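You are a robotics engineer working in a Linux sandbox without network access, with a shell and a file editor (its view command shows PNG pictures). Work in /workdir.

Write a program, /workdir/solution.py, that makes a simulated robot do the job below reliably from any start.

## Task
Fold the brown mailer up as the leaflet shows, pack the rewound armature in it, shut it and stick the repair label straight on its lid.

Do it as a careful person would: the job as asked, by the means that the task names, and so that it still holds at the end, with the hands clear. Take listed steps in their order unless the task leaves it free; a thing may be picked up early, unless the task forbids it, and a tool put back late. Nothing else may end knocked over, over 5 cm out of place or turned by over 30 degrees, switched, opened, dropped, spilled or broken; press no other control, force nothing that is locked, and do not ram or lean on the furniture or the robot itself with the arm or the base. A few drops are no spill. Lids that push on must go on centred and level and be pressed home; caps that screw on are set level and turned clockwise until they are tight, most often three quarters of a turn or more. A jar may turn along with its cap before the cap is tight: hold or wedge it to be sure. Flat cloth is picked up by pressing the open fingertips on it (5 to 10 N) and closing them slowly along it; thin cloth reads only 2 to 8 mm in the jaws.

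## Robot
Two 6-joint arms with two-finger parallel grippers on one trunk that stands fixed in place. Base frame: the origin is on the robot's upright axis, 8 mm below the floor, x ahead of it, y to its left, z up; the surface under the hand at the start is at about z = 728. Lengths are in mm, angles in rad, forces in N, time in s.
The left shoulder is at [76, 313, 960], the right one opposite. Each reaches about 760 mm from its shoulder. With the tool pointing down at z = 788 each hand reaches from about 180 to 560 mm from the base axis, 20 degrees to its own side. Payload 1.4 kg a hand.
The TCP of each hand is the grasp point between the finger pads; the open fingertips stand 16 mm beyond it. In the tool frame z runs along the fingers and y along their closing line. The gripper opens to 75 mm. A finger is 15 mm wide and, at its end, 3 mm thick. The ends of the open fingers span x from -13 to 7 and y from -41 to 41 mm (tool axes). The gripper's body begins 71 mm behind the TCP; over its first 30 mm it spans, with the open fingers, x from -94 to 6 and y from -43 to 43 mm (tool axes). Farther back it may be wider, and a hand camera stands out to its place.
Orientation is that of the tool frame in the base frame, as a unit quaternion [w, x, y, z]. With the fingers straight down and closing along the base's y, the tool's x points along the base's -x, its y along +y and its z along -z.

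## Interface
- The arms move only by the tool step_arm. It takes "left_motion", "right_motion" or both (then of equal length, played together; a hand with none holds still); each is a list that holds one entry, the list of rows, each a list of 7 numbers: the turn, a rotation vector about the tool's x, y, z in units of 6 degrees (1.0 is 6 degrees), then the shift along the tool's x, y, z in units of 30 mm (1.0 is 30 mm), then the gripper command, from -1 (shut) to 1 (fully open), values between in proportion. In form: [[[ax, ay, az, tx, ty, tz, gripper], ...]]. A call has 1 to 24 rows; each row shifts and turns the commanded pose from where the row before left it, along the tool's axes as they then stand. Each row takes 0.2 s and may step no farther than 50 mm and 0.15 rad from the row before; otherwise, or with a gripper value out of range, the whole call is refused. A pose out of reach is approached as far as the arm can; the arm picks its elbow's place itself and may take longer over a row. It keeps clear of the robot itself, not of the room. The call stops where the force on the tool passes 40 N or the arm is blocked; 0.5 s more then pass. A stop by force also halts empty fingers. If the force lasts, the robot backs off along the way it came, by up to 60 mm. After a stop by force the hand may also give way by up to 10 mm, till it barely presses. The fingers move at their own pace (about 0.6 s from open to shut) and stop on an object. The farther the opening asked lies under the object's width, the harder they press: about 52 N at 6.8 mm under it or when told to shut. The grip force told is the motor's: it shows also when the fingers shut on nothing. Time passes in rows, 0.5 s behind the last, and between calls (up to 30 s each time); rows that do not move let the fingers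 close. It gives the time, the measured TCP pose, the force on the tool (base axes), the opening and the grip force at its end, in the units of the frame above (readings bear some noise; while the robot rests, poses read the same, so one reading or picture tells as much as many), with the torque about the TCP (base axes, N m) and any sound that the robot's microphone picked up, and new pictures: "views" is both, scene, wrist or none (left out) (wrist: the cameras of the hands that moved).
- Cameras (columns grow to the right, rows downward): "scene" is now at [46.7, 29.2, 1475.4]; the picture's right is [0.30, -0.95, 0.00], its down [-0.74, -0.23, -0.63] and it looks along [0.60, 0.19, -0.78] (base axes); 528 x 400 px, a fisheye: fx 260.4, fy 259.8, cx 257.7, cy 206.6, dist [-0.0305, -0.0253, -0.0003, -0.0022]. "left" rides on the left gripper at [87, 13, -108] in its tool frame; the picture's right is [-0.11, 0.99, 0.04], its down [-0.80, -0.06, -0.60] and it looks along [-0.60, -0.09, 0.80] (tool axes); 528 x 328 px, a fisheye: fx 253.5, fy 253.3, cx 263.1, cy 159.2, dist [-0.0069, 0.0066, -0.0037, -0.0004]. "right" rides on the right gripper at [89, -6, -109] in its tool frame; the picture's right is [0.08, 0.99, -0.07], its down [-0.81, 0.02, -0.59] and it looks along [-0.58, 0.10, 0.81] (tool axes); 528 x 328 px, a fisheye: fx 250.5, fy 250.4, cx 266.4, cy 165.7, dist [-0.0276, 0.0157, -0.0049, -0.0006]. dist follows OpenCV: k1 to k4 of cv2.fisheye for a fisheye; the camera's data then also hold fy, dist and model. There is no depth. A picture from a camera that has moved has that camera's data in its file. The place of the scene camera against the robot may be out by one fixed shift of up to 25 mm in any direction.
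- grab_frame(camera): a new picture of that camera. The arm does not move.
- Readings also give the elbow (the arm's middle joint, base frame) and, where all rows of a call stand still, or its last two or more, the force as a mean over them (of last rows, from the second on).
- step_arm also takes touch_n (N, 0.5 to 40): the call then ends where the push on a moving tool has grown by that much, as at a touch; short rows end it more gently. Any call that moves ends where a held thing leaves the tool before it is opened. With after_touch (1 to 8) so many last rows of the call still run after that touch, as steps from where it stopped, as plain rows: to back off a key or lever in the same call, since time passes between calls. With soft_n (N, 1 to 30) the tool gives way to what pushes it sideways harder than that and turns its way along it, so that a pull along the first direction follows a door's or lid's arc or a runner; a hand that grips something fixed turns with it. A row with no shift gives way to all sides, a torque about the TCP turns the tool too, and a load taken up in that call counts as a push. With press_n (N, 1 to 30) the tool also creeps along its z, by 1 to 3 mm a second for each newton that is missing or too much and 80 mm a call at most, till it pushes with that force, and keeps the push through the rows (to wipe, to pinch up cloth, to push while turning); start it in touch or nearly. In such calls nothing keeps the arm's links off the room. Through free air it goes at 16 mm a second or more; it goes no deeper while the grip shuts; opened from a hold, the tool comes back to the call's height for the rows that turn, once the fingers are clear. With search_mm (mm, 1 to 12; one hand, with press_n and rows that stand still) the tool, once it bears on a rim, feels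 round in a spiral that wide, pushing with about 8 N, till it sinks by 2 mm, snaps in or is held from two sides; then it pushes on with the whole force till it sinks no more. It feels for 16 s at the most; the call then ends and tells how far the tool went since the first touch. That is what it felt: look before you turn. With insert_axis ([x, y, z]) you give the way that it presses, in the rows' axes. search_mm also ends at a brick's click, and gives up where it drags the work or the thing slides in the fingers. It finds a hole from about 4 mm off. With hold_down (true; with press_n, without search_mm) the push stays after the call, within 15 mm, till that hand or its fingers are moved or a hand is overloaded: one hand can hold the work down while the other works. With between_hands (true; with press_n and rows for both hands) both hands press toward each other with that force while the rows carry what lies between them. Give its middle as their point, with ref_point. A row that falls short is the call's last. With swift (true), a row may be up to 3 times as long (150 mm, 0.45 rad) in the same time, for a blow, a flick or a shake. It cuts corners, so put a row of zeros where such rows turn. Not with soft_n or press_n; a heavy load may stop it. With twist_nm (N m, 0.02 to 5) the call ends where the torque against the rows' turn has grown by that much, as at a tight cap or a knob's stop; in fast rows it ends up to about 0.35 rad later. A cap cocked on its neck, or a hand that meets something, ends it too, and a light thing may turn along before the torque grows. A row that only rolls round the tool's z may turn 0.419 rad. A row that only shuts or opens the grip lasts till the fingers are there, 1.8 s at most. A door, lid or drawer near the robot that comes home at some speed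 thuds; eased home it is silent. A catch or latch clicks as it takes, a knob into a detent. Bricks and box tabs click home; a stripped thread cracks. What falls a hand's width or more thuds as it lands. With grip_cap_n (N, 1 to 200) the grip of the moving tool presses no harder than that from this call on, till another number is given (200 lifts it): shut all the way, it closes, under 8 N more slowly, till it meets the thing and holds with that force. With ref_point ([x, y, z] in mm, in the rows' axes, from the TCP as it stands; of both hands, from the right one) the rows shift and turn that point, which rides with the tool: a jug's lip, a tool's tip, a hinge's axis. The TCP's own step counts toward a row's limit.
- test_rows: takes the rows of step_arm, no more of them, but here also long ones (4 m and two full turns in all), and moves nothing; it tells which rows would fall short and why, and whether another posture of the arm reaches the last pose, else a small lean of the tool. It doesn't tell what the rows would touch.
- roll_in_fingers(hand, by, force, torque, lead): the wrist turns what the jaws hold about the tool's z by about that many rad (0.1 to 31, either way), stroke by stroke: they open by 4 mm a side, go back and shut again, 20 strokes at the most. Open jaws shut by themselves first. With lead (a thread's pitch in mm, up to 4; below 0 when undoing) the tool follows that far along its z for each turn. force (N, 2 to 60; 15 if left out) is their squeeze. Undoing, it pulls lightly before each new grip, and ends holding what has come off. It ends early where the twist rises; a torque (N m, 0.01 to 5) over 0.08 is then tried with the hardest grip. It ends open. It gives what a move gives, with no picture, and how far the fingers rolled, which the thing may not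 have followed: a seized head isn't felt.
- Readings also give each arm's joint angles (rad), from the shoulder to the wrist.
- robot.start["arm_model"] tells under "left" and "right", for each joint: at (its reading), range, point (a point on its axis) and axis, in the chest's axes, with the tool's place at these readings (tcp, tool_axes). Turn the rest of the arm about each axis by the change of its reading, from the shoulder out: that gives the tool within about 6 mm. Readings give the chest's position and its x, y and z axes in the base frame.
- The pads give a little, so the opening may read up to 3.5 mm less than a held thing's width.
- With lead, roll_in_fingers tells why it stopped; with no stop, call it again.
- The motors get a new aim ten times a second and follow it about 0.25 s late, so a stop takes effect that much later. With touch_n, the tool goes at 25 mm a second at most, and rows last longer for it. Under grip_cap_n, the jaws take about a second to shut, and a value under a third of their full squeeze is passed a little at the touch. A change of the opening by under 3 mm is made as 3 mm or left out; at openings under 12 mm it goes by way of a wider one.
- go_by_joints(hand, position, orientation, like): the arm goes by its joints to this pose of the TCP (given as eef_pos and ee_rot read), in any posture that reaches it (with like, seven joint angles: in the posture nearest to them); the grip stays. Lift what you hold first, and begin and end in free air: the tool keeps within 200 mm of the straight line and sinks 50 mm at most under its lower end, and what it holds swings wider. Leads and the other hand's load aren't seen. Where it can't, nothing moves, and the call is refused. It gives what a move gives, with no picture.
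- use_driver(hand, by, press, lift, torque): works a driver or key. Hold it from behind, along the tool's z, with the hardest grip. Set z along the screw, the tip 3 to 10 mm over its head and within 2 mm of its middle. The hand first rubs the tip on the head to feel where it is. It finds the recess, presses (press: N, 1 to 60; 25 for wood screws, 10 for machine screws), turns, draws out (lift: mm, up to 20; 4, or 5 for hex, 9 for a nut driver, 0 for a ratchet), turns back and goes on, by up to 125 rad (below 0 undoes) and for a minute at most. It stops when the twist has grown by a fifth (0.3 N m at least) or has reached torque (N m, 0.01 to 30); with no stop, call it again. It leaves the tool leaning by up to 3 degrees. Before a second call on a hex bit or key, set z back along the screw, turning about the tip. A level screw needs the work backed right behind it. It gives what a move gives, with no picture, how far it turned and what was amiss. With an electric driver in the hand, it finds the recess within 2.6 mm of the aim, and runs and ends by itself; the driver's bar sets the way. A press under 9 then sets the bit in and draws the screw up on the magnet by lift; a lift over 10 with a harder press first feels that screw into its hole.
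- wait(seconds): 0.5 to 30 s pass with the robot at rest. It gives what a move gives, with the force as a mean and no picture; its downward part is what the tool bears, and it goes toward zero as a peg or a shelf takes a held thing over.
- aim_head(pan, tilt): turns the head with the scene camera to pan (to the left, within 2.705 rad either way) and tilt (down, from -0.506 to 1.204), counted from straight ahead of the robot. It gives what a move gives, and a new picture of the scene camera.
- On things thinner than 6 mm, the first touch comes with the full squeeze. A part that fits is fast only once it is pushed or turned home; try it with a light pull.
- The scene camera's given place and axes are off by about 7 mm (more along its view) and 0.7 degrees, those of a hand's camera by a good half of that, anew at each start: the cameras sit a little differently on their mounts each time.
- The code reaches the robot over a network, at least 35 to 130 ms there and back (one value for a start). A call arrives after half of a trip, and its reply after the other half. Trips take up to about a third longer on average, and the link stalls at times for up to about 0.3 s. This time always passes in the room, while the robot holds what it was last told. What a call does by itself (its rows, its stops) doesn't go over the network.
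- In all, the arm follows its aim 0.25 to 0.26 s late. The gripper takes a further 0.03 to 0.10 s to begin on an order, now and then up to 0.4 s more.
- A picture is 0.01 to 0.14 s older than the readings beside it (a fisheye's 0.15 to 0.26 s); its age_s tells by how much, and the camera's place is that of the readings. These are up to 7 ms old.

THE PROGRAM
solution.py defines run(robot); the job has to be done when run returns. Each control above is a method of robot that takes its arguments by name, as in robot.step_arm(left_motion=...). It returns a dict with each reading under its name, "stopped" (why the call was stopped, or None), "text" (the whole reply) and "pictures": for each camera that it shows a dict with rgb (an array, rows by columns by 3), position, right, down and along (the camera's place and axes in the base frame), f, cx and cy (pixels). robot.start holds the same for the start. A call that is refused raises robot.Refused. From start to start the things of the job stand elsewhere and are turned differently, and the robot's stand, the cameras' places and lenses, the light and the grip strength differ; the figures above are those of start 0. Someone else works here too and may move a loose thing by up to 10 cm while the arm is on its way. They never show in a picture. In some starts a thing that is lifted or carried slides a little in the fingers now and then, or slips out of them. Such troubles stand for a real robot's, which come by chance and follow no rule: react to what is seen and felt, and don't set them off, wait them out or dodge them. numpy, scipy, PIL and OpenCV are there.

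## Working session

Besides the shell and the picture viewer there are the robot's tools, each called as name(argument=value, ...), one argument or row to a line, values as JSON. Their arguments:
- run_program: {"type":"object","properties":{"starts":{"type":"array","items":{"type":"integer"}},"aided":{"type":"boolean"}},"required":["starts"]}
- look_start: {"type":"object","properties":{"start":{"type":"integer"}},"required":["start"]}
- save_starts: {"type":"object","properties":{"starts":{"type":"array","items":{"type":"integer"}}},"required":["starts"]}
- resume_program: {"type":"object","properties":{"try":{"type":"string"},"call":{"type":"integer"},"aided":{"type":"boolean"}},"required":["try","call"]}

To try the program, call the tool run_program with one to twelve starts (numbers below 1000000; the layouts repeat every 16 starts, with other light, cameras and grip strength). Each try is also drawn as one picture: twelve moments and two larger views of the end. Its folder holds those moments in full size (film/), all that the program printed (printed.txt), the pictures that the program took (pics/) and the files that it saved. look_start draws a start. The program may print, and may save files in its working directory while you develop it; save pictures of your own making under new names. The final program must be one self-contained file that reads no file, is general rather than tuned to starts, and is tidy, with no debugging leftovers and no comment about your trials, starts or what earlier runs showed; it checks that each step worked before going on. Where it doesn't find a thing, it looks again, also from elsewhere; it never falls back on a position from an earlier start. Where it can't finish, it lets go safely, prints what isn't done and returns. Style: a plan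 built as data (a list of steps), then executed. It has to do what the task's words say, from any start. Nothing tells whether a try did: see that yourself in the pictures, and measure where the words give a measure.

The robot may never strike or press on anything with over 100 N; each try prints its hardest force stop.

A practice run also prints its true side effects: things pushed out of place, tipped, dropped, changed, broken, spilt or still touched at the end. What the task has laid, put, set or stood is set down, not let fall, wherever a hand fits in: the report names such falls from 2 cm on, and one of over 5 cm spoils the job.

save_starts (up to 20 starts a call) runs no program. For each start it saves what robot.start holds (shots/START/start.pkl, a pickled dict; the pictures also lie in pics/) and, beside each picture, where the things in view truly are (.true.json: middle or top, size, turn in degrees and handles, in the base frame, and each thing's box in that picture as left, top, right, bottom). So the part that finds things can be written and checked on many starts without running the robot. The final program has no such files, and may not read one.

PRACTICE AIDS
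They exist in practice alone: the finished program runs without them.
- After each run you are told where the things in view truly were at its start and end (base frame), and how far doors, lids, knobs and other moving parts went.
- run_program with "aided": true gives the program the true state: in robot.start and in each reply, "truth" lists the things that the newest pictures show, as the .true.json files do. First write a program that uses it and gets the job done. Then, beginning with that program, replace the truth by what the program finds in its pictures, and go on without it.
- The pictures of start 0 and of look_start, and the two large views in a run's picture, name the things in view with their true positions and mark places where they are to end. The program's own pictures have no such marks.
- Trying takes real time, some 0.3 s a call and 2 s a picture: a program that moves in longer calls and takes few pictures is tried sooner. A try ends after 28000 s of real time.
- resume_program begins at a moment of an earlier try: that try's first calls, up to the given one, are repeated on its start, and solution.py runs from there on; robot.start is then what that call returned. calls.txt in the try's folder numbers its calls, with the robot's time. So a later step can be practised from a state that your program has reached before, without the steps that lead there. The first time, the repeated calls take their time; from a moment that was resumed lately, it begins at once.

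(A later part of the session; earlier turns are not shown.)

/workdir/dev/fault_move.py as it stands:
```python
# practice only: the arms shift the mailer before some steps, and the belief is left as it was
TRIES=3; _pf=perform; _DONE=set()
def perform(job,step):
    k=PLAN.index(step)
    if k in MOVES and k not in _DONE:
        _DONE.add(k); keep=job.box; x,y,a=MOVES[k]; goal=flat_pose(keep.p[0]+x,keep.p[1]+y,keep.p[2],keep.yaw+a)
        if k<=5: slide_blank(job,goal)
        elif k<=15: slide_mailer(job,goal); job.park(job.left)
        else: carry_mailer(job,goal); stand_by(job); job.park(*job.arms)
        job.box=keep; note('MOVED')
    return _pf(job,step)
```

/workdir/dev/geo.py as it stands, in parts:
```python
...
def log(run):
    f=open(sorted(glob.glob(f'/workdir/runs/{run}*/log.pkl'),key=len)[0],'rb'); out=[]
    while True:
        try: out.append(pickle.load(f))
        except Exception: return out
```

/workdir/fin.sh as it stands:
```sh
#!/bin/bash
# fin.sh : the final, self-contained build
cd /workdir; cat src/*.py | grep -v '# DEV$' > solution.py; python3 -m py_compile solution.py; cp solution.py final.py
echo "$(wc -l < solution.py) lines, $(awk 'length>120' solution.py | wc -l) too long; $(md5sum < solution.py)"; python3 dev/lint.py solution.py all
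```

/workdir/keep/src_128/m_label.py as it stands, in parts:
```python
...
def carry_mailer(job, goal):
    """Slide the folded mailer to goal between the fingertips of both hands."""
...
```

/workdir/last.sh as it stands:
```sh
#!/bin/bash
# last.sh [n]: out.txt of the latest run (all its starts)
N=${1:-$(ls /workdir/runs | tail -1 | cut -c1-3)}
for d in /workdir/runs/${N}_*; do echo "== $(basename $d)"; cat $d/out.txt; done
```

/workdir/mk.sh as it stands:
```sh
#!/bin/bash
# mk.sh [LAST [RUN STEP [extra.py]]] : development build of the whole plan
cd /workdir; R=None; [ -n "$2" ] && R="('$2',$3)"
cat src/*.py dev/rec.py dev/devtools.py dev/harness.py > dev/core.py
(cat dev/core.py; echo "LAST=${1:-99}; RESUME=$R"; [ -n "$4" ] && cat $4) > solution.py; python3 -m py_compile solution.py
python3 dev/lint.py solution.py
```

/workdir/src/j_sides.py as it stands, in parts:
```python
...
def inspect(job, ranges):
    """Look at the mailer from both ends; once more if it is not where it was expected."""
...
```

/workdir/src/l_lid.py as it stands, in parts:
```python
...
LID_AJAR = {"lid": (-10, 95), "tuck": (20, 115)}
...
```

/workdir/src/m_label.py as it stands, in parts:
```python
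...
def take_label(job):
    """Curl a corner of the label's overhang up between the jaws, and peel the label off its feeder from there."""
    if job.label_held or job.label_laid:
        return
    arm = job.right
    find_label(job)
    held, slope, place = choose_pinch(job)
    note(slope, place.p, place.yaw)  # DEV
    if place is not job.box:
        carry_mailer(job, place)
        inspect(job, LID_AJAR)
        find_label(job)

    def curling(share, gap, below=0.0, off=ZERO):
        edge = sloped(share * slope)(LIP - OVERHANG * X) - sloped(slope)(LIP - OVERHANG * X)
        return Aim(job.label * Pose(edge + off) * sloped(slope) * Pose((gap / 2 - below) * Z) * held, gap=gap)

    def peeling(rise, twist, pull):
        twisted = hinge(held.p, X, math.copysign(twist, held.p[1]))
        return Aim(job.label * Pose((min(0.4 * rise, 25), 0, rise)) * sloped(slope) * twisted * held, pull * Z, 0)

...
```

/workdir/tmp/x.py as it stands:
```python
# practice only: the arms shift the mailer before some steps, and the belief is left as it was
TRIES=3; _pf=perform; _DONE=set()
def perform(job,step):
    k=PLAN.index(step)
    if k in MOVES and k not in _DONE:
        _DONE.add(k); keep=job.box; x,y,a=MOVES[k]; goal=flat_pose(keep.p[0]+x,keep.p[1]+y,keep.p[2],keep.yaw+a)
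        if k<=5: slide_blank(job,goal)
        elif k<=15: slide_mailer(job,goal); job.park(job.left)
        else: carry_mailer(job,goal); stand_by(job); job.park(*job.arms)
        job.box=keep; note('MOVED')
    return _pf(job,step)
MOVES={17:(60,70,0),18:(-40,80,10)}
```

```bash
cd /workdir && ./last.sh | cut -c1-1200
```

```text
== 134_start72
MOVED |  look err -3,0,0 B=91 F=90 Li=86(90) Lw=92(82) Lo=90 Lt=94(90) lid=6 Ri=86(90) Rw=91(97) Ro=90(102) Rt=94(90) tuck=39 |  look err -2,-0,-0 Lw=92(82) Ro=90(102) |  look err -3,-1,0 Lw=92(82) Ro=90(102) |  .-2,-1 err -3,-1,0 Lbe=89 lid=10 tuck=42 |  .-1,0 err -2,-2,0 lid=15 tuck=50 |  .0,6 err -2,-2,0 tuck=55 |  .1,10 err -2,-2,0 lid=18 tuck=67 |  .1,7 err -2,-2,0 tuck=106 |  .7,-3 err -2,-1,0 Rfe=90 tuck=123 |  .4,-6 err -2,-1,0 tuck=131 | STOPPED row 1 (left hand): the held thing left the tool; the commanded pose is now [(1879, 'carry_down'), (1857, 'follow')] |  .-0,-5 err -2,-1,0 lid=23 |  .-4,-4 err -2,-1,0 Lfe=90 lid=29 |  .-7,-2 err -2,-1,0 lid=34 |  .-2,1 err -2,-1,0 lid=46 tuck=127 |  .6,4 err -3,-2,0 lid=66 tuck=120 |  .pressed err -3,-2,0 lid=92 tuck=88 |  look err -2,-1,1 Lw=92(82) Ro=90(102) tuck=88(110) | UNR NEAR bend_flap:r9 UNR NEAR leave:r9 #715 17:shut_lid (393, 44, -82) err -2,-1,1 | 
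MOVED | label [266.6 -370.7 801.5] -15.8 0.82 1.00 | lab.err [3. 3.2 -0.5] 0.3 tilt 0 | pinch [-8, -6, -2, -3, -3, -90, -1, 4, 11, 3] | 68 [395. 50. 726.5] -60.0 | STOPPED row 14 (left hand): the force on the tool passed its limit at 40 N (the re [(2035, 'take_label'), (1416, 'carry_mailer')] |  look Lw=92(82) Ro=90(102) tuck=88(111) |  look err -2,-1,0 Lw=92(82) Ro=90(102) tuck=88(112) | label [266.7 -370.5 802. ] -16.0 0.83 1.00 | lab.err [3. 3. -1.] 0.4 tilt 0 | peel [-2.2 25.4 39.3] 0.0 | behind 0.1 | feeder [309.0, -375.0, 764.0] [277.0, -368.0, 881.0] 70 | #759 18:take_label (364, 93, -70) err -2,-1,0 | 
 look err -3,-1,0 Lw=92(82) Ro=90(102) tuck=88(112) | in hand [1.1 6.2 -5.2] [3.8 22. 1. ] 0.8 | lab.err [-0.8 -3.3 -3.3] 0.6 tilt 42 | in hand [-0.8 1.6 -0. ] [-0.4 0.6 -0.3] 0.8 | lab.err [0. -3.6 -3.8] 0.1 tilt 42 | on lid [1.8 2.6 1.9] -0.1 0.8 | LAB [3. -4.2 6.5] 0.7 tilt 2 z [59.5 75.5] lid 91.3 | LAB [3. -4.2 5.5] 0.7 tilt 3 z [59.5 73.5] lid 91.5 | #798 19:lay_label (364, 94, -70) err -4,-0,0 | 
 look err -1,-2,0 Lw=92(82) Ro=90(102) tuck=88(112) | on lid [-1.4 2.7 -1.3] 0.2 1.0 | LAB [1.4 -2.6 -0.5] 0.7 tilt 3 z [58.5 62.5] lid 91.5 | #817 20:press_label (364, 94, -70) err -1,-2,0 | 
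cpu 24.8 | 
```

```bash
cd /workdir && sed -n 1416p solution.py; grep -n "force" runs/134_start72/calls.txt | tail -3 | cut -c1-400; cat > tmp/q.py <<'EOF'
import sys; sys.path.insert(0,'dev')
from geo import log
L=log('134_start72')
for i,(nm,kw,o,tag) in enumerate(L):
    if o.get('stopped') and 'force' in o['stopped']:
        for j in (i-2,i-1,i,i+1):
            o=L[j][2]; print(j,L[j][0],o.get('left_eef_pos'),o.get('left_force'),o.get('right_eef_pos'),o.get('left_joint angles'),o.get('stopped'))
        print(L[i][2]['text'][:700])
EOF
python3 tmp/q.py; ls runs/134_start72/pics | head -80 | tr '\n' ' '
```

```text
    job.move({end.arm: [end.at((x, 0, z), axes, gap=0) for x, z in ((150, 100), (120, 30))] for end in both})
95 step_arm [326.2, 331.7, 917.3] [-1.2, 0.6, -0.3] [272.0, -361.7, 904.3] [-0.056, 0.194, 0.0, 1.868, 1.107, 1.576, -0.37] None
96 grab_frame None None None None None
97 step_arm [378.9, 174.0, 802.7] [5.5, 0.0, -1.4] [406.3, -95.2, 790.5] [0.166, 0.351, 0.0, 2.267, 0.122, 1.223, 0.375] stopped in row 14 (left hand): the force on the tool passed its limit at 40 N (the readings are from after the stop); the commanded pose is now the measured one
98 go_by_joints [378.9, 174.8, 802.4] [0.6, -0.9, -1.4] [406.5, -96.3, 790.3] [0.164, 0.351, 0.0, 2.267, 0.122, 1.225, 0.377] None
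time_s: 1059.7
left_eef_pos: [378.9, 174.0, 802.7]
left_ee_rot: [0.144, -0.067, 0.964, -0.215]
left_force: [5.5, 0.0, -1.4]
left_ft_torque: [-0.01, 0.01, -0.09]
left_grip_width: 0.0
left_grasp_force: 0.0
left_joint angles: [0.166, 0.351, 0.0, 2.267, 0.122, 1.223, 0.375]
left_elbow: [168.9, 281.7, 1208.1]
right_eef_pos: [406.3, -95.2, 790.5]
right_ee_rot: [0.082, -0.023, 0.975, 0.207]
right_force: [-1.6, -1.3, -0.7]
right_ft_torque: [0.03, -0.07, -0.05]
right_grip_width: 0.0
right_grasp_force: 44.2
right_joint angles: [0.361, 0.609, 0.0, 1.881, 0.347, 1.237, 0.367]
right_elbow: [220.1, -239.8, 1177.1]
left joints allow a turn about the tool's z of: [2.618, -1.745]
right joints allow a turn ab
684_right.json 684_right.png 691_scene.json 691_scene.png 692_left.json 692_left.png 693_right.json 693_right.png 695_scene.json 695_scene.png 696_left.json 696_left.png 697_right.json 697_right.png 702_scene.json 702_scene.png 703_left.json 703_left.png 704_right.json 704_right.png 712_right.json 712_right.png 713_left.json 713_left.png 714_scene.json 714_scene.png 716_right.json 716_right.png 717_left.json 717_left.png 718_scene.json 718_scene.png 720_right.json 720_right.png 721_left.json 721_left.png 722_scene.json 722_scene.png 724_right.json 724_right.png 725_left.json 725_left.png 726_scene.json 726_scene.png 728_right.json 728_right.png 729_left.json 729_left.png 730_scene.json 730_scene.png 732_right.json 732_right.png 733_left.json 733_left.png 734_scene.json 734_scene.png 736_right.json 736_right.png 737_left.json 737_left.png 738_scene.json 738_scene.png 743_right.json 743_right.png 744_left.json 744_left.png 745_scene.json 745_scene.png 747_right.json 747_right.png 748_left.json 748_left.png 749_scene.json 749_scene.png 751_right.json 751_right.png 752_left.json 752_left.png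 753_scene.json 753_scene.png 
```

View /workdir/runs/134_start72/film.png

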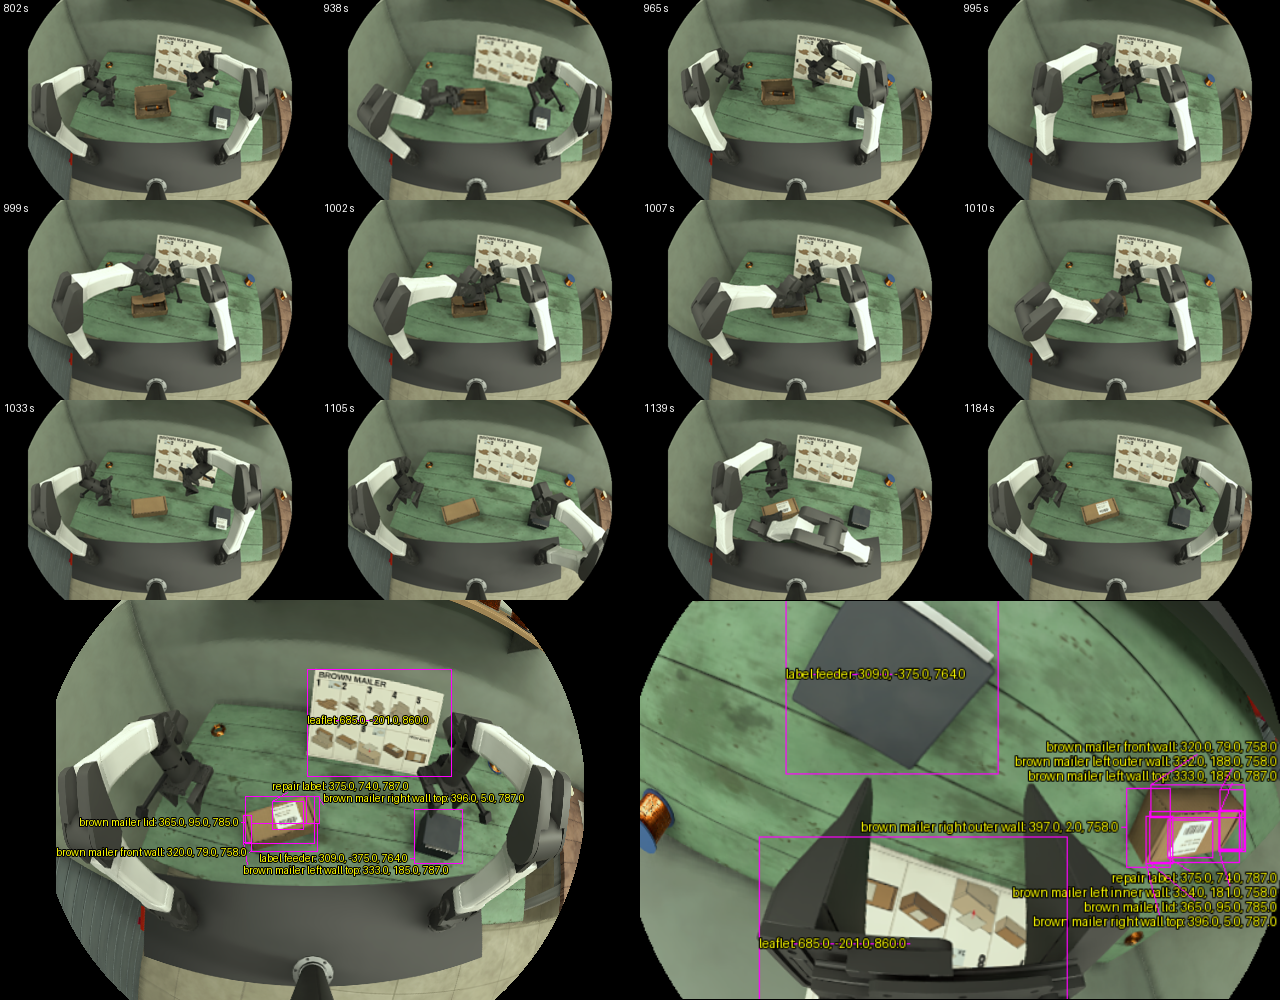

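```bash
cd /workdir && cat > tmp/e.py <<'EOF'
import sys; sys.path.insert(0,'dev'); from ed import *
sub('m_label','''        carry_mailer(job, place)
''','''        inspect(job, LID_AJAR)
        carry_mailer(job, place)
''')
EOF
grep -c "inspect(job, LID_AJAR)" src/m_label.py; python3 tmp/e.py; grep -n -B3 -A4 "carry_mailer(job, place)" src/m_label.py; (cat dev/fault_move.py; echo "MOVES={18:(-40,80,10)}") > tmp/x.py; ./mk.sh 99 134_start72 18 tmp/x.py
```

```text
1
118-    note(slope, place.p, place.yaw)  # DEV
119-    if place is not job.box:
120-        inspect(job, LID_AJAR)
121:        carry_mailer(job, place)
122-        inspect(job, LID_AJAR)
123-        find_label(job)
124-
125-    def curling(share, gap, below=0.0, off=ZERO):
```

resume_program(
  try="134_start72",
  call=715,
  aided=true,
)

```text
start 72: the program ran to its end; ended at 1206 s after 122 calls; force stops 0; side effects: none; picture: runs/135_start72/film.png
truly, at the start (base frame, mm): brown mailer middle [323.0, -43.0, 728.0], turned -96.0 degrees; rewound armature middle [318.0, 256.0, 745.0], turned -40.0 degrees; brown mailer inside top [327.0, -43.0, 730.0], turned -96.0 degrees; repair label middle [262.0, -366.0, 802.0], turned -106.0 degrees; brown mailer left outer wall middle [336.0, 85.0, 728.0], turned to -0.0 degrees (shut 90.0, open 0.0); brown mailer left wall top middle [339.0, 117.0, 728.0], turned to -0.0 degrees (shut 90.0, open 0.0); brown mailer right outer wall middle [310.0, -170.0, 728.0], turned to -0.0 degrees (shut 90.0, open 0.0); brown mailer right back ear middle [386.0, -165.0, 728.0], turned to 0.0 degrees (shut 90.0, open 0.0); brown mailer right wall top middle [307.0, -203.0, 728.0], turned to -0.0 degrees (shut 90.0, open 0.0); brown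 mailer left inner wall middle [342.0, 149.0, 728.0], turned to -0.0 degrees (shut 90.0, open 0.0); brown mailer left front ear middle [260.0, 79.0, 728.0], turned to -0.0 degrees (shut 90.0, open 0.0); brown mailer right inner wall middle [304.0, -235.0, 728.0], turned to -0.0 degrees (shut 90.0, open 0.0); brown mailer left back ear middle [408.0, 64.0, 728.0], turned to 0.0 degrees (shut 90.0, open 0.0); brown mailer right front ear middle [238.0, -150.0, 728.0], turned to -0.0 degrees (shut 90.0, open 0.0); brown mailer right lid wing middle [462.0, -165.0, 728.0], turned to 0.0 degrees (shut 90.0, open 0.0); brown mailer back wall middle [399.0, -50.0, 728.0], turned to -0.0 degrees (shut 90.0, open 0.0)
truly, at the end (base frame, mm): brown mailer middle [391.0, 49.0, 728.0], turned -58.0 degrees; repair label middle [405.0, 30.0, 787.0], turned -58.0 degrees; label feeder middle [310.0, -379.0, 764.0], turned -106.0 degrees; brown mailer left wall top middle [341.0, 130.0, 787.0], turned to 93.1 degrees (shut 90.0, open 0.0); brown mailer left outer wall middle [340.0, 133.0, 758.0], turned to 89.6 degrees (shut 90.0, open 0.0); brown mailer left lid wing middle [348.0, 124.0, 764.0], turned to 92.4 degrees (shut 90.0, open 0.0); brown mailer left inner wall middle [343.0, 127.0, 758.0], turned to 86.2 degrees (shut 90.0, open 0.0); brown mailer lid middle [392.0, 50.0, 785.0], turned to 91.5 degrees (shut 90.0, open 0.0); brown mailer back wall middle [430.0, 73.0, 758.0], turned to 91.3 degrees (shut 90.0, open 0.0); brown mailer right wall top middle [441.0, -32.0, 787.0], turned to 92.8 degrees (shut 90.0, open 0.0); brown mailer tuck flap middle [354.0, 26.0, 757.0], turned to 88.1 degrees (shut 90.0, open 0.0); brown mailer front wall middle [351.0, 25.0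, 758.0], turned to 89.1 degrees (shut 90.0, open 0.0); brown mailer right outer wall middle [443.0, -34.0, 758.0], turned to 89.6 degrees (shut 90.0, open 0.0); brown mailer right inner wall middle [439.0, -28.0, 758.0], turned to 86.5 degrees (shut 90.0, open 0.0); leaflet middle [685.0, -201.0, 860.0], turned -101.0 degrees
truly, parts that move: brown mailer left outer wall turns from 90 (shut) to 0 (open) degrees: -0 at the start, -0 to 90.4 on the way, 89.6 at the end; brown mailer left wall top turns from 90 (shut) to 0 (open) degrees: -0 at the start, -0 to 94 on the way, 93.1 at the end; brown mailer right outer wall turns from 90 (shut) to 0 (open) degrees: -0 at the start, -0 to 90.4 on the way, 89.6 at the end; brown mailer right back ear turns from 90 (shut) to 0 (open) degrees: 0 at the start, 0 to 0 on the way, 0 at the end; brown mailer right wall top turns from 90 (shut) to 0 (open) degrees: -0 at the start, -0 to 93.7 on the way, 92.8 at the end; brown mailer left inner wall turns from 90 (shut) to 0 (open) degrees: -0 at the start, -0 to 86.2 on the way, 86.2 at the end; brown mailer left front ear turns from 90 (shut) to 0 (open) degrees: -0 at the start, -0 to -0 on the way, -0 at the end; brown mailer right inner wall turns from 90 (shut) to 0 (open) degrees: -0 at the start, -0 to 86.5 on the way, 86.5 at the end
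```

```bash
cd /workdir && ./last.sh | cut -c1-1200
```

```text
== 135_start72
MOVED | label [267.6 -370. 801.5] -15.7 0.82 1.00 | lab.err [2.3 2.2 -0.5] 0.2 tilt 0 | pinch [-7, -6, -2, -2, -3, -90, -1, 4, 12, 3] | 68 [395. 50. 726.5] -60.0 |  look err -2,-1,0 B=91 F=89 Li=86(90) Lw=92(82) Lo=90 Lt=93(90) lid=91 Ri=86(90) Rw=91(97) Ro=90(102) Rt=93 tuck=89(98) |  look Lw=92(82) Ro=90(102) tuck=89(109) |  look Lw=92(82) Ro=90(102) tuck=89(111) | label [266.6 -370.6 801.7] -16.1 0.84 1.00 | lab.err [3.1 3.1 -0.7] 0.5 tilt 0 | peel [-0.9 21.8 40.9] 0.0 | behind 0.1 | feeder [310.0, -379.0, 764.0] [283.0, -359.0, 873.0] 70 | #763 18:take_label (392, 49, -58) Rfe=90 | 
 look err -3,-1,1 Lbe=89 Lw=92(82) Ro=90(102) tuck=89(111) | in hand [11.2 14.8 -7.5] [0.9 35.6 8. ] 0.4 | lab.err [-0.6 -1.5 -4.4] 9.2 tilt 43 | in hand [-2.3 0.9 0.4] [-0.6 -13.9 12.2] 0.8 | lab.err [-0.1 -2.6 -4.5] 0.2 tilt 41 | in hand [-0.1 -0.1 -0.7] [-0.3 1.2 -0.9] 0.8 | lab.err [0.3 -1.9 -3.7] 0.4 tilt 43 | in hand [-0.6 3.2 1.1] [0.3 0.8 -0. ] 0.8 | lab.err [-0.1 -3.2 -5. ] 1.0 tilt 42 | on lid [-0.7 0.1 -0. ] 0.6 0.8 | LAB [1.4 -4.9 7.5] 0.1 tilt 2 z [60.5 76.5] lid 90.6 | LAB [1.7 -6.2 6.5] 0.1 tilt 3 z [58.5 75.5] lid 91.5 | #818 19:lay_label (391, 49, -58) err -3,-2,0 | 
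 look err -4,-2,0 Lw=92(82) Ro=90(102) tuck=89(111) | on lid [-1.7 -0.4 1. ] 0.1 1.0 | LAB [-0.1 -3.4 -0.5] 0.5 tilt 3 z [58.5 62.5] lid 91.5 | #837 20:press_label (391, 49, -58) err -4,-2,0 | 
cpu 17.9 | 
```

```bash
cd /workdir && ./fin.sh && cp solution.py keep/final_136.py && rm -rf keep/src_136 && cp -r src keep/src_136 && grep -nE "DEV|note\(|peek\(|truth|open\(|pickle" solution.py | head
```

```text
2168 lines, 0 too long; 9c3d8466592c93afc37d095da2ee8042  -
```

run_program(
  starts=[1010,1011,1012,1013,1014,1015,1016,1017,1018,1019],
  aided=false,
)

```text
start 1010: the program ran to its end; ended at 879 s after 497 calls; force stops 0; side effects: none; picture: runs/136_start1010/film.png
truly, at the start (base frame, mm): brown mailer middle [406.0, 101.0, 727.0], turned -117.0 degrees; rewound armature middle [595.0, 276.0, 743.0], turned 64.0 degrees; brown mailer inside top [410.0, 99.0, 728.0], turned -117.0 degrees; repair label middle [546.0, -177.0, 801.0], turned -86.0 degrees; brown mailer left front ear middle [392.0, 237.0, 727.0], turned to -0.0 degrees (shut 90.0, open 0.0); brown mailer left inner wall middle [494.0, 273.0, 727.0], turned to -0.0 degrees (shut 90.0, open 0.0); brown mailer left wall top middle [480.0, 244.0, 727.0], turned to -0.0 degrees (shut 90.0, open 0.0); brown mailer right inner wall middle [318.0, -71.0, 727.0], turned to -0.0 degrees (shut 90.0, open 0.0); brown mailer left outer wall middle [465.0, 215.0, 727.0], turned to -0.0 degrees (shut 90.0, open 0.0)
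truly, at the end (base frame, mm): brown mailer middle [384.0, 170.0, 727.0], turned -85.0 degrees; repair label middle [391.0, 149.0, 786.0], turned -86.0 degrees; brown mailer left wall top middle [376.0, 264.0, 786.0], turned to 93.7 degrees (shut 90.0, open 0.0); brown mailer left outer wall middle [376.0, 268.0, 757.0], turned to 89.5 degrees (shut 90.0, open 0.0); brown mailer left lid wing middle [378.0, 255.0, 762.0], turned to 92.8 degrees (shut 90.0, open 0.0); brown mailer left inner wall middle [376.0, 261.0, 757.0], turned to 85.6 degrees (shut 90.0, open 0.0); brown mailer lid middle [384.0, 170.0, 784.0], turned to 91.5 degrees (shut 90.0, open 0.0); brown mailer front wall middle [337.0, 166.0, 756.0], turned to 89.1 degrees (shut 90.0, open 0.0); brown mailer back wall middle [430.0, 173.0, 756.0], turned to 91.3 degrees (shut 90.0, open 0.0); brown mailer right wall top middle [392.0, 75.0, 786.0], turned to 93.2 degrees (shut 90.0, open 0.0); brown mailer right inner wall middle [392.0, 78.0, 757.0], turned to 86.1 degrees (shut 90.0, open 0.0); brown mailer right outer wall middle [392.0, 71.0, 757.0], turned to 89.5 degrees (shut 90.0, open 0.0); label feeder middle [595.0, -175.0, 763.0], turned -84.0 degrees
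truly, parts that move: brown mailer left front ear turns from 90 (shut) to 0 (open) degrees: -0 at the start, -16.8 to 171.4 on the way, 89.4 at the end; brown mailer left inner wall turns from 90 (shut) to 0 (open) degrees: -0 at the start, -1.5 to 112.1 on the way, 85.6 at the end; brown mailer left wall top turns from 90 (shut) to 0 (open) degrees: -0 at the start, -1.5 to 98.1 on the way, 93.7 at the end; brown mailer right inner wall turns from 90 (shut) to 0 (open) degrees: -0 at the start, -0 to 109.4 on the way, 86.1 at the end; brown mailer left outer wall turns from 90 (shut) to 0 (open) degrees: -0 at the start, -0.2 to 90.4 on the way, 89.5 at the end; brown mailer front wall turns from 90 (shut) to 0 (open) degrees: 0 at the start, 0 to 144.1 on the way, 89.1 at the end; brown mailer back wall turns from 90 (shut) to 0 (open) degrees: -0 at the start, -0 to 145.4 on the way, 91.3 at the end; brown mailer left back ear turns from 90 (shut) to 0 (open) degrees: 0 at the start, -21.1 to 143.3 on the way, 89.4 at the end
The armature is packed, and the mailer is shut and labelled.

start 1011: the program ran to its end; ended at 863 s after 480 calls; force stops 0; side effects: none; picture: runs/136_start1011/film.png
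truly, at the start (base frame, mm): brown mailer middle [380.0, 21.0, 729.0], turned 110.0 degrees; rewound armature middle [446.0, 263.0, 746.0], turned 77.0 degrees; brown mailer inside top [377.0, 19.0, 731.0], turned 110.0 degrees; repair label middle [336.0, -315.0, 803.0], turned -94.0 degrees; brown mailer right back ear middle [271.0, 103.0, 729.0], turned to 0.0 degrees (shut 90.0, open 0.0); brown mailer right lid wing middle [202.0, 70.0, 729.0], turned to 0.0 degrees (shut 90.0, open 0.0); brown mailer left lid wing middle [277.0, -133.0, 729.0], turned to 0.0 degrees (shut 90.0, open 0.0); brown mailer right outer wall middle [336.0, 141.0, 729.0], turned to -0.0 degrees (shut 90.0, open 0.0); brown mailer lid middle [239.0, -31.0, 729.0], turned to -0.0 degrees (shut 90.0, open 0.0); brown mailer right wall top middle [325.0, 172.0, 729.0], turned to -0.0 degrees (shut 90.0, open 0.0); brown mailer back wall middle [309.0, -6.0, 729.0], turned to -0.0 degrees (shut 90.0, open 0.0); brown mailer tuck flap middle [173.0, -56.0, 729.0], turned to -0.0 degrees (shut 90.0, open 0.0); brown mailer left back ear middle [350.0, -113.0, 729.0], turned to 0.0 degrees (shut 90.0, open 0.0); brown mailer right inner wall middle [314.0, 202.0, 729.0], turned to -0.0 degrees (shut 90.0, open 0.0); brown mailer right front ear middle [410.0, 154.0, 729.0], turned to -0.0 degrees (shut 90.0, open 0.0); brown mailer left outer wall middle [425.0, -99.0, 729.0], turned to -0.0 degrees (shut 90.0, open 0.0)
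truly, at the end (base frame, mm): repair label middle [399.0, 64.0, 788.0], turned -88.0 degrees; label feeder middle [386.0, -318.0, 765.0], turned -95.0 degrees; brown mailer left wall top middle [392.0, 180.0, 788.0], turned to 94.3 degrees (shut 90.0, open 0.0); brown mailer left outer wall middle [392.0, 183.0, 759.0], turned to 89.6 degrees (shut 90.0, open 0.0); brown mailer left lid wing middle [394.0, 171.0, 765.0], turned to 91.1 degrees (shut 90.0, open 0.0); brown mailer left inner wall middle [392.0, 176.0, 759.0], turned to 85.0 degrees (shut 90.0, open 0.0); brown mailer lid middle [395.0, 85.0, 786.0], turned to 91.5 degrees (shut 90.0, open 0.0); brown mailer front wall middle [348.0, 83.0, 758.0], turned to 89.1 degrees (shut 90.0, open 0.0); brown mailer back wall middle [441.0, 86.0, 759.0], turned to 91.3 degrees (shut 90.0, open 0.0); brown mailer right wall top middle [398.0, -10.0, 788.0], turned to 86.4 degrees (shut 90.0, open 0.0); brown mailer right outer wall middle [398.0, -14.0, 759.0], turned to 89.5 degrees (shut 90.0, open 0.0); brown mailer right inner wall middle [398.0, -7.0, 760.0], turned to 92.9 degrees (shut 90.0, open 0.0); leaflet middle [693.0, 132.0, 860.0], turned -77.0 degrees
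truly, parts that move: brown mailer right back ear turns from 90 (shut) to 0 (open) degrees: 0 at the start, -23.9 to 149.1 on the way, 89.4 at the end; brown mailer right lid wing turns from 90 (shut) to 0 (open) degrees: 0 at the start, -1.4 to 172 on the way, 91.8 at the end; brown mailer left lid wing turns from 90 (shut) to 0 (open) degrees: 0 at the start, 0 to 172 on the way, 91.1 at the end; brown mailer right outer wall turns from 90 (shut) to 0 (open) degrees: -0 at the start, -0 to 90.4 on the way, 89.5 at the end; brown mailer lid turns from 90 (shut) to 0 (open) degrees: -0 at the start, -1.9 to 91.5 on the way, 91.5 at the end; brown mailer right wall top turns from 90 (shut) to 0 (open) degrees: -0 at the start, -0 to 96.2 on the way, 86.4 at the end; brown mailer back wall turns from 90 (shut) to 0 (open) degrees: -0 at the start, -0 to 146.4 on the way, 91.3 at the end; brown mailer tuck flap turns from 90 (shut) to 0 (open) degrees: -0 at the start, -1.4 to 130.7 on the way, 88.1 at the end
The armature is packed, and the mailer is shut and labelled.

start 1012: the program ran to its end; ended at 853 s after 488 calls; force stops 0; side effects: none; picture: runs/136_start1012/film.png
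truly, at the start (base frame, mm): brown mailer middle [442.0, 21.0, 715.0], turned -55.0 degrees; rewound armature middle [352.0, 258.0, 732.0], turned 174.0 degrees; brown mailer inside top [446.0, 23.0, 717.0], turned -55.0 degrees; repair label middle [428.0, -301.0, 789.0], turned -109.0 degrees; brown mailer front wall middle [381.0, -23.0, 715.0], turned to 0.0 degrees (shut 90.0, open 0.0); brown mailer left inner wall middle [331.0, 178.0, 715.0], turned to -0.0 degrees (shut 90.0, open 0.0); brown mailer right front ear middle [449.0, -116.0, 715.0], turned to -0.0 degrees (shut 90.0, open 0.0); brown mailer left wall top middle [349.0, 152.0, 715.0], turned to -0.0 degrees (shut 90.0, open 0.0); brown mailer left outer wall middle [368.0, 125.0, 715.0], turned to -0.0 degrees (shut 90.0, open 0.0); brown mailer left front ear middle [315.0, 71.0, 715.0], turned to -0.0 degrees (shut 90.0, open 0.0); brown mailer left back ear middle [436.0, 158.0, 715.0], turned to 0.0 degrees (shut 90.0, open 0.0); brown mailer right outer wall middle [517.0, -83.0, 715.0], turned to -0.0 degrees (shut 90.0, open 0.0); label feeder middle [475.0, -317.0, 751.0], turned -109.0 degrees; brown mailer right wall top middle [536.0, -110.0, 715.0], turned to -0.0 degrees (shut 90.0, open 0.0); brown mailer right inner wall middle [554.0, -136.0, 715.0], turned to -0.0 degrees (shut 90.0, open 0.0); brown mailer left lid wing middle [502.0, 196.0, 715.0], turned to 0.0 degrees (shut 90.0, open 0.0)
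truly, at the end (base frame, mm): brown mailer middle [412.0, 101.0, 715.0], turned -86.0 degrees; repair label middle [419.0, 81.0, 774.0], turned -86.0 degrees; brown mailer left wall top middle [405.0, 196.0, 774.0], turned to 91.1 degrees (shut 90.0, open 0.0); label feeder middle [475.0, -316.0, 751.0], turned -109.0 degrees; brown mailer left outer wall middle [405.0, 199.0, 745.0], turned to 89.5 degrees (shut 90.0, open 0.0); brown mailer left inner wall middle [405.0, 192.0, 745.0], turned to 88.2 degrees (shut 90.0, open 0.0); brown mailer left lid wing middle [408.0, 187.0, 751.0], turned to 92.5 degrees (shut 90.0, open 0.0); brown mailer lid middle [413.0, 101.0, 772.0], turned to 91.5 degrees (shut 90.0, open 0.0); brown mailer front wall middle [366.0, 98.0, 744.0], turned to 89.1 degrees (shut 90.0, open 0.0); brown mailer back wall middle [458.0, 105.0, 745.0], turned to 91.3 degrees (shut 90.0, open 0.0); brown mailer right wall top middle [420.0, 6.0, 774.0], turned to 85.5 degrees (shut 90.0, open 0.0); brown mailer right inner wall middle [420.0, 10.0, 746.0], turned to 93.8 degrees (shut 90.0, open 0.0); brown mailer right outer wall middle [420.0, 3.0, 745.0], turned to 89.5 degrees (shut 90.0, open 0.0)
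truly, parts that move: brown mailer front wall turns from 90 (shut) to 0 (open) degrees: 0 at the start, 0 to 144 on the way, 89.1 at the end; brown mailer left inner wall turns from 90 (shut) to 0 (open) degrees: -0 at the start, -0 to 110.1 on the way, 88.2 at the end; brown mailer right front ear turns from 90 (shut) to 0 (open) degrees: -0 at the start, -16.6 to 166 on the way, 89.4 at the end; brown mailer left wall top turns from 90 (shut) to 0 (open) degrees: -0 at the start, -0 to 98.6 on the way, 91.1 at the end; brown mailer left outer wall turns from 90 (shut) to 0 (open) degrees: -0 at the start, -0 to 90.4 on the way, 89.5 at the end; brown mailer left front ear turns from 90 (shut) to 0 (open) degrees: -0 at the start, -16.6 to 171.9 on the way, 89.8 at the end; brown mailer left back ear turns from 90 (shut) to 0 (open) degrees: 0 at the start, -24.5 to 144.7 on the way, 89.4 at the end; brown mailer right outer wall turns from 90 (shut) to 0 (open) degrees: -0 at the start, -0 to 90.4 on the way, 89.5 at the end
The armature is packed, and the mailer is shut and labelled.

start 1013: the program ran to its end; ended at 877 s after 513 calls; force stops 0; side effects: none; picture: runs/136_start1013/film.png
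truly, at the start (base frame, mm): brown mailer middle [292.0, -140.0, 723.0], turned 114.0 degrees; rewound armature middle [335.0, 195.0, 740.0], turned 60.0 degrees; brown mailer inside top [289.0, -142.0, 725.0], turned 114.0 degrees; repair label middle [468.0, -492.0, 797.0], turned -56.0 degrees; brown mailer right outer wall middle [241.0, -23.0, 723.0], turned to -0.0 degrees (shut 90.0, open 0.0); brown mailer right wall top middle [228.0, 7.0, 723.0], turned to -0.0 degrees (shut 90.0, open 0.0); brown mailer right front ear middle [314.0, -5.0, 723.0], turned to -0.0 degrees (shut 90.0, open 0.0); brown mailer right inner wall middle [215.0, 36.0, 723.0], turned to 0.0 degrees (shut 90.0, open 0.0); brown mailer right back ear middle [178.0, -65.0, 723.0], turned to 0.0 degrees (shut 90.0, open 0.0); brown mailer front wall middle [362.0, -110.0, 723.0], turned to -0.0 degrees (shut 90.0, open 0.0); brown mailer back wall middle [223.0, -171.0, 723.0], turned to -0.0 degrees (shut 90.0, open 0.0); brown mailer lid middle [154.0, -201.0, 723.0], turned to -0.0 degrees (shut 90.0, open 0.0); brown mailer left front ear middle [407.0, -216.0, 723.0], turned to -0.0 degrees (shut 90.0, open 0.0); brown mailer left outer wall middle [344.0, -258.0, 723.0], turned to -0.0 degrees (shut 90.0, open 0.0); brown mailer left back ear middle [270.0, -276.0, 723.0], turned to 0.0 degrees (shut 90.0, open 0.0); label feeder middle [510.0, -464.0, 759.0], turned -56.0 degrees
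truly, at the end (base frame, mm): repair label middle [396.0, 25.0, 782.0], turned -76.0 degrees; brown mailer left wall top middle [365.0, 137.0, 782.0], turned to 93.7 degrees (shut 90.0, open 0.0); brown mailer left outer wall middle [364.0, 140.0, 753.0], turned to 89.6 degrees (shut 90.0, open 0.0); brown mailer left back ear middle [390.0, 143.0, 751.0], turned to 89.5 degrees (shut 90.0, open 0.0); brown mailer left inner wall middle [366.0, 133.0, 753.0], turned to 85.6 degrees (shut 90.0, open 0.0); brown mailer left lid wing middle [368.0, 129.0, 759.0], turned to 92.4 degrees (shut 90.0, open 0.0); label feeder middle [509.0, -465.0, 759.0], turned -55.0 degrees; brown mailer lid middle [389.0, 45.0, 780.0], turned to 91.5 degrees (shut 90.0, open 0.0); brown mailer right wall top middle [412.0, -47.0, 782.0], turned to 90.5 degrees (shut 90.0, open 0.0); brown mailer back wall middle [433.0, 57.0, 753.0], turned to 91.3 degrees (shut 90.0, open 0.0); brown mailer front wall middle [343.0, 33.0, 753.0], turned to 89.1 degrees (shut 90.0, open 0.0); brown mailer right outer wall middle [413.0, -50.0, 753.0], turned to 89.6 degrees (shut 90.0, open 0.0); brown mailer right inner wall middle [411.0, -43.0, 754.0], turned to 88.9 degrees (shut 90.0, open 0.0); leaflet middle [716.0, -171.0, 855.0], turned -93.0 degrees
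truly, parts that move: brown mailer right outer wall turns from 90 (shut) to 0 (open) degrees: -0 at the start, -0 to 90.4 on the way, 89.6 at the end; brown mailer right wall top turns from 90 (shut) to 0 (open) degrees: -0 at the start, -0 to 97.4 on the way, 90.5 at the end; brown mailer right front ear turns from 90 (shut) to 0 (open) degrees: -0 at the start, -17.9 to 171.8 on the way, 89.5 at the end; brown mailer right inner wall turns from 90 (shut) to 0 (open) degrees: 0 at the start, 0 to 107.9 on the way, 88.9 at the end; brown mailer right back ear turns from 90 (shut) to 0 (open) degrees: 0 at the start, -19.7 to 156.6 on the way, 89.4 at the end; brown mailer front wall turns from 90 (shut) to 0 (open) degrees: -0 at the start, -0 to 144.6 on the way, 89.1 at the end; brown mailer back wall turns from 90 (shut) to 0 (open) degrees: -0 at the start, -0 to 144.8 on the way, 91.3 at the end; brown mailer lid turns from 90 (shut) to 0 (open) degrees: -0 at the start, -1.8 to 91.5 on the way, 91.5 at the end
The armature is packed, and the mailer is shut and labelled.

start 1014: the program ran to its end; ended at 853 s after 507 calls; force stops 0; side effects: none; picture: runs/136_start1014/film.png
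truly, at the start (base frame, mm): brown mailer middle [466.0, 95.0, 713.0], turned 26.0 degrees; rewound armature middle [578.0, 438.0, 730.0], turned -109.0 degrees; brown mailer inside top [464.0, 99.0, 715.0], turned 26.0 degrees; repair label middle [635.0, -89.0, 787.0], turned -108.0 degrees; brown mailer left lid wing middle [302.0, 182.0, 713.0], turned to 0.0 degrees (shut 90.0, open 0.0); brown mailer lid middle [399.0, 230.0, 713.0], turned to -0.0 degrees (shut 90.0, open 0.0); brown mailer tuck flap middle [368.0, 294.0, 713.0], turned to -0.0 degrees (shut 90.0, open 0.0); brown mailer left back ear middle [330.0, 111.0, 713.0], turned to 0.0 degrees (shut 90.0, open 0.0); brown mailer back wall middle [432.0, 164.0, 713.0], turned to -0.0 degrees (shut 90.0, open 0.0); brown mailer left outer wall middle [351.0, 39.0, 713.0], turned to -0.0 degrees (shut 90.0, open 0.0); brown mailer right lid wing middle [496.0, 278.0, 713.0], turned to 0.0 degrees (shut 90.0, open 0.0); brown mailer left wall top middle [321.0, 24.0, 713.0], turned to -0.0 degrees (shut 90.0, open 0.0); brown mailer right back ear middle [536.0, 213.0, 713.0], turned to 0.0 degrees (shut 90.0, open 0.0); brown mailer left inner wall middle [293.0, 10.0, 713.0], turned to -0.0 degrees (shut 90.0, open 0.0); brown mailer left front ear middle [395.0, -22.0, 713.0], turned to -0.0 degrees (shut 90.0, open 0.0); brown mailer front wall middle [499.0, 27.0, 713.0], turned to 0.0 degrees (shut 90.0, open 0.0)
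truly, at the end (base frame, mm): brown mailer middle [381.0, 64.0, 713.0], turned -76.0 degrees; repair label middle [387.0, 41.0, 772.0], turned -76.0 degrees; brown mailer left wall top middle [358.0, 157.0, 772.0], turned to 93.4 degrees (shut 90.0, open 0.0); brown mailer left outer wall middle [357.0, 160.0, 743.0], turned to 89.6 degrees (shut 90.0, open 0.0); brown mailer left back ear middle [383.0, 163.0, 741.0], turned to 89.4 degrees (shut 90.0, open 0.0); brown mailer left inner wall middle [359.0, 153.0, 743.0], turned to 85.9 degrees (shut 90.0, open 0.0); brown mailer left lid wing middle [362.0, 149.0, 749.0], turned to 92.2 degrees (shut 90.0, open 0.0); brown mailer lid middle [381.0, 65.0, 770.0], turned to 91.5 degrees (shut 90.0, open 0.0); brown mailer right wall top middle [404.0, -28.0, 772.0], turned to 93.6 degrees (shut 90.0, open 0.0); brown mailer back wall middle [425.0, 75.0, 743.0], turned to 91.3 degrees (shut 90.0, open 0.0); brown mailer front wall middle [335.0, 53.0, 742.0], turned to 89.1 degrees (shut 90.0, open 0.0); brown mailer right outer wall middle [404.0, -31.0, 743.0], turned to 89.6 degrees (shut 90.0, open 0.0); brown mailer right inner wall middle [403.0, -24.0, 743.0], turned to 85.7 degrees (shut 90.0, open 0.0); label feeder middle [682.0, -104.0, 749.0], turned -106.0 degrees
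truly, parts that move: brown mailer left lid wing turns from 90 (shut) to 0 (open) degrees: 0 at the start, -0.5 to 172 on the way, 92.2 at the end; brown mailer lid turns from 90 (shut) to 0 (open) degrees: -0 at the start, -1.6 to 91.5 on the way, 91.5 at the end; brown mailer tuck flap turns from 90 (shut) to 0 (open) degrees: -0 at the start, -1.4 to 130.7 on the way, 88.1 at the end; brown mailer left back ear turns from 90 (shut) to 0 (open) degrees: 0 at the start, -27.8 to 146.3 on the way, 89.4 at the end; brown mailer back wall turns from 90 (shut) to 0 (open) degrees: -0 at the start, -0 to 148 on the way, 91.3 at the end; brown mailer left outer wall turns from 90 (shut) to 0 (open) degrees: -0 at the start, -0.1 to 90.4 on the way, 89.6 at the end; brown mailer right lid wing turns from 90 (shut) to 0 (open) degrees: 0 at the start, -0.5 to 172 on the way, 90.8 at the end; brown mailer left wall top turns from 90 (shut) to 0 (open) degrees: -0 at the start, -0 to 98.6 on the way, 93.4 at the end
The armature is packed, and the mailer is shut and labelled.

start 1015: the program ran to its end; ended at 826 s after 483 calls; force stops 0; side effects: none; picture: runs/136_start1015/film.png
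truly, at the start (base frame, mm): brown mailer middle [335.0, 4.0, 724.0], turned -75.0 degrees; rewound armature middle [213.0, 337.0, 741.0], turned 52.0 degrees; brown mailer inside top [339.0, 5.0, 726.0], turned -75.0 degrees; repair label middle [413.0, -435.0, 798.0], turned -54.0 degrees; brown mailer left outer wall middle [302.0, 128.0, 724.0], turned to -0.0 degrees (shut 90.0, open 0.0); brown mailer left back ear middle [378.0, 135.0, 724.0], turned to 0.0 degrees (shut 90.0, open 0.0); brown mailer left wall top middle [294.0, 160.0, 724.0], turned to -0.0 degrees (shut 90.0, open 0.0); brown mailer left front ear middle [234.0, 97.0, 724.0], turned to -0.0 degrees (shut 90.0, open 0.0); brown mailer left inner wall middle [286.0, 191.0, 724.0], turned to -0.0 degrees (shut 90.0, open 0.0); brown mailer back wall middle [408.0, 24.0, 724.0], turned to -0.0 degrees (shut 90.0, open 0.0); brown mailer front wall middle [261.0, -15.0, 724.0], turned to 0.0 degrees (shut 90.0, open 0.0); brown mailer left lid wing middle [453.0, 147.0, 724.0], turned to 0.0 degrees (shut 90.0, open 0.0); brown mailer lid middle [480.0, 42.0, 724.0], turned to -0.0 degrees (shut 90.0, open 0.0); label feeder middle [454.0, -406.0, 760.0], turned -54.0 degrees; brown mailer right back ear middle [436.0, -88.0, 724.0], turned to 0.0 degrees (shut 90.0, open 0.0); brown mailer right outer wall middle [367.0, -119.0, 724.0], turned to -0.0 degrees (shut 90.0, open 0.0)
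truly, at the end (base frame, mm): brown mailer middle [387.0, 49.0, 724.0], turned -76.0 degrees; repair label middle [395.0, 28.0, 783.0], turned -76.0 degrees; label feeder middle [454.0, -406.0, 760.0], turned -54.0 degrees; brown mailer left wall top middle [364.0, 141.0, 783.0], turned to 93.7 degrees (shut 90.0, open 0.0); brown mailer left outer wall middle [363.0, 144.0, 754.0], turned to 89.6 degrees (shut 90.0, open 0.0); brown mailer left back ear middle [389.0, 147.0, 752.0], turned to 89.4 degrees (shut 90.0, open 0.0); brown mailer left inner wall middle [365.0, 137.0, 754.0], turned to 85.5 degrees (shut 90.0, open 0.0); brown mailer left lid wing middle [368.0, 133.0, 760.0], turned to 92.1 degrees (shut 90.0, open 0.0); brown mailer lid middle [387.0, 49.0, 781.0], turned to 91.5 degrees (shut 90.0, open 0.0); brown mailer back wall middle [432.0, 60.0, 754.0], turned to 91.3 degrees (shut 90.0, open 0.0); brown mailer right wall top middle [410.0, -44.0, 783.0], turned to 92.0 degrees (shut 90.0, open 0.0); brown mailer front wall middle [342.0, 37.0, 754.0], turned to 89.1 degrees (shut 90.0, open 0.0); brown mailer right outer wall middle [411.0, -47.0, 754.0], turned to 89.5 degrees (shut 90.0, open 0.0); brown mailer right inner wall middle [410.0, -40.0, 755.0], turned to 87.3 degrees (shut 90.0, open 0.0)
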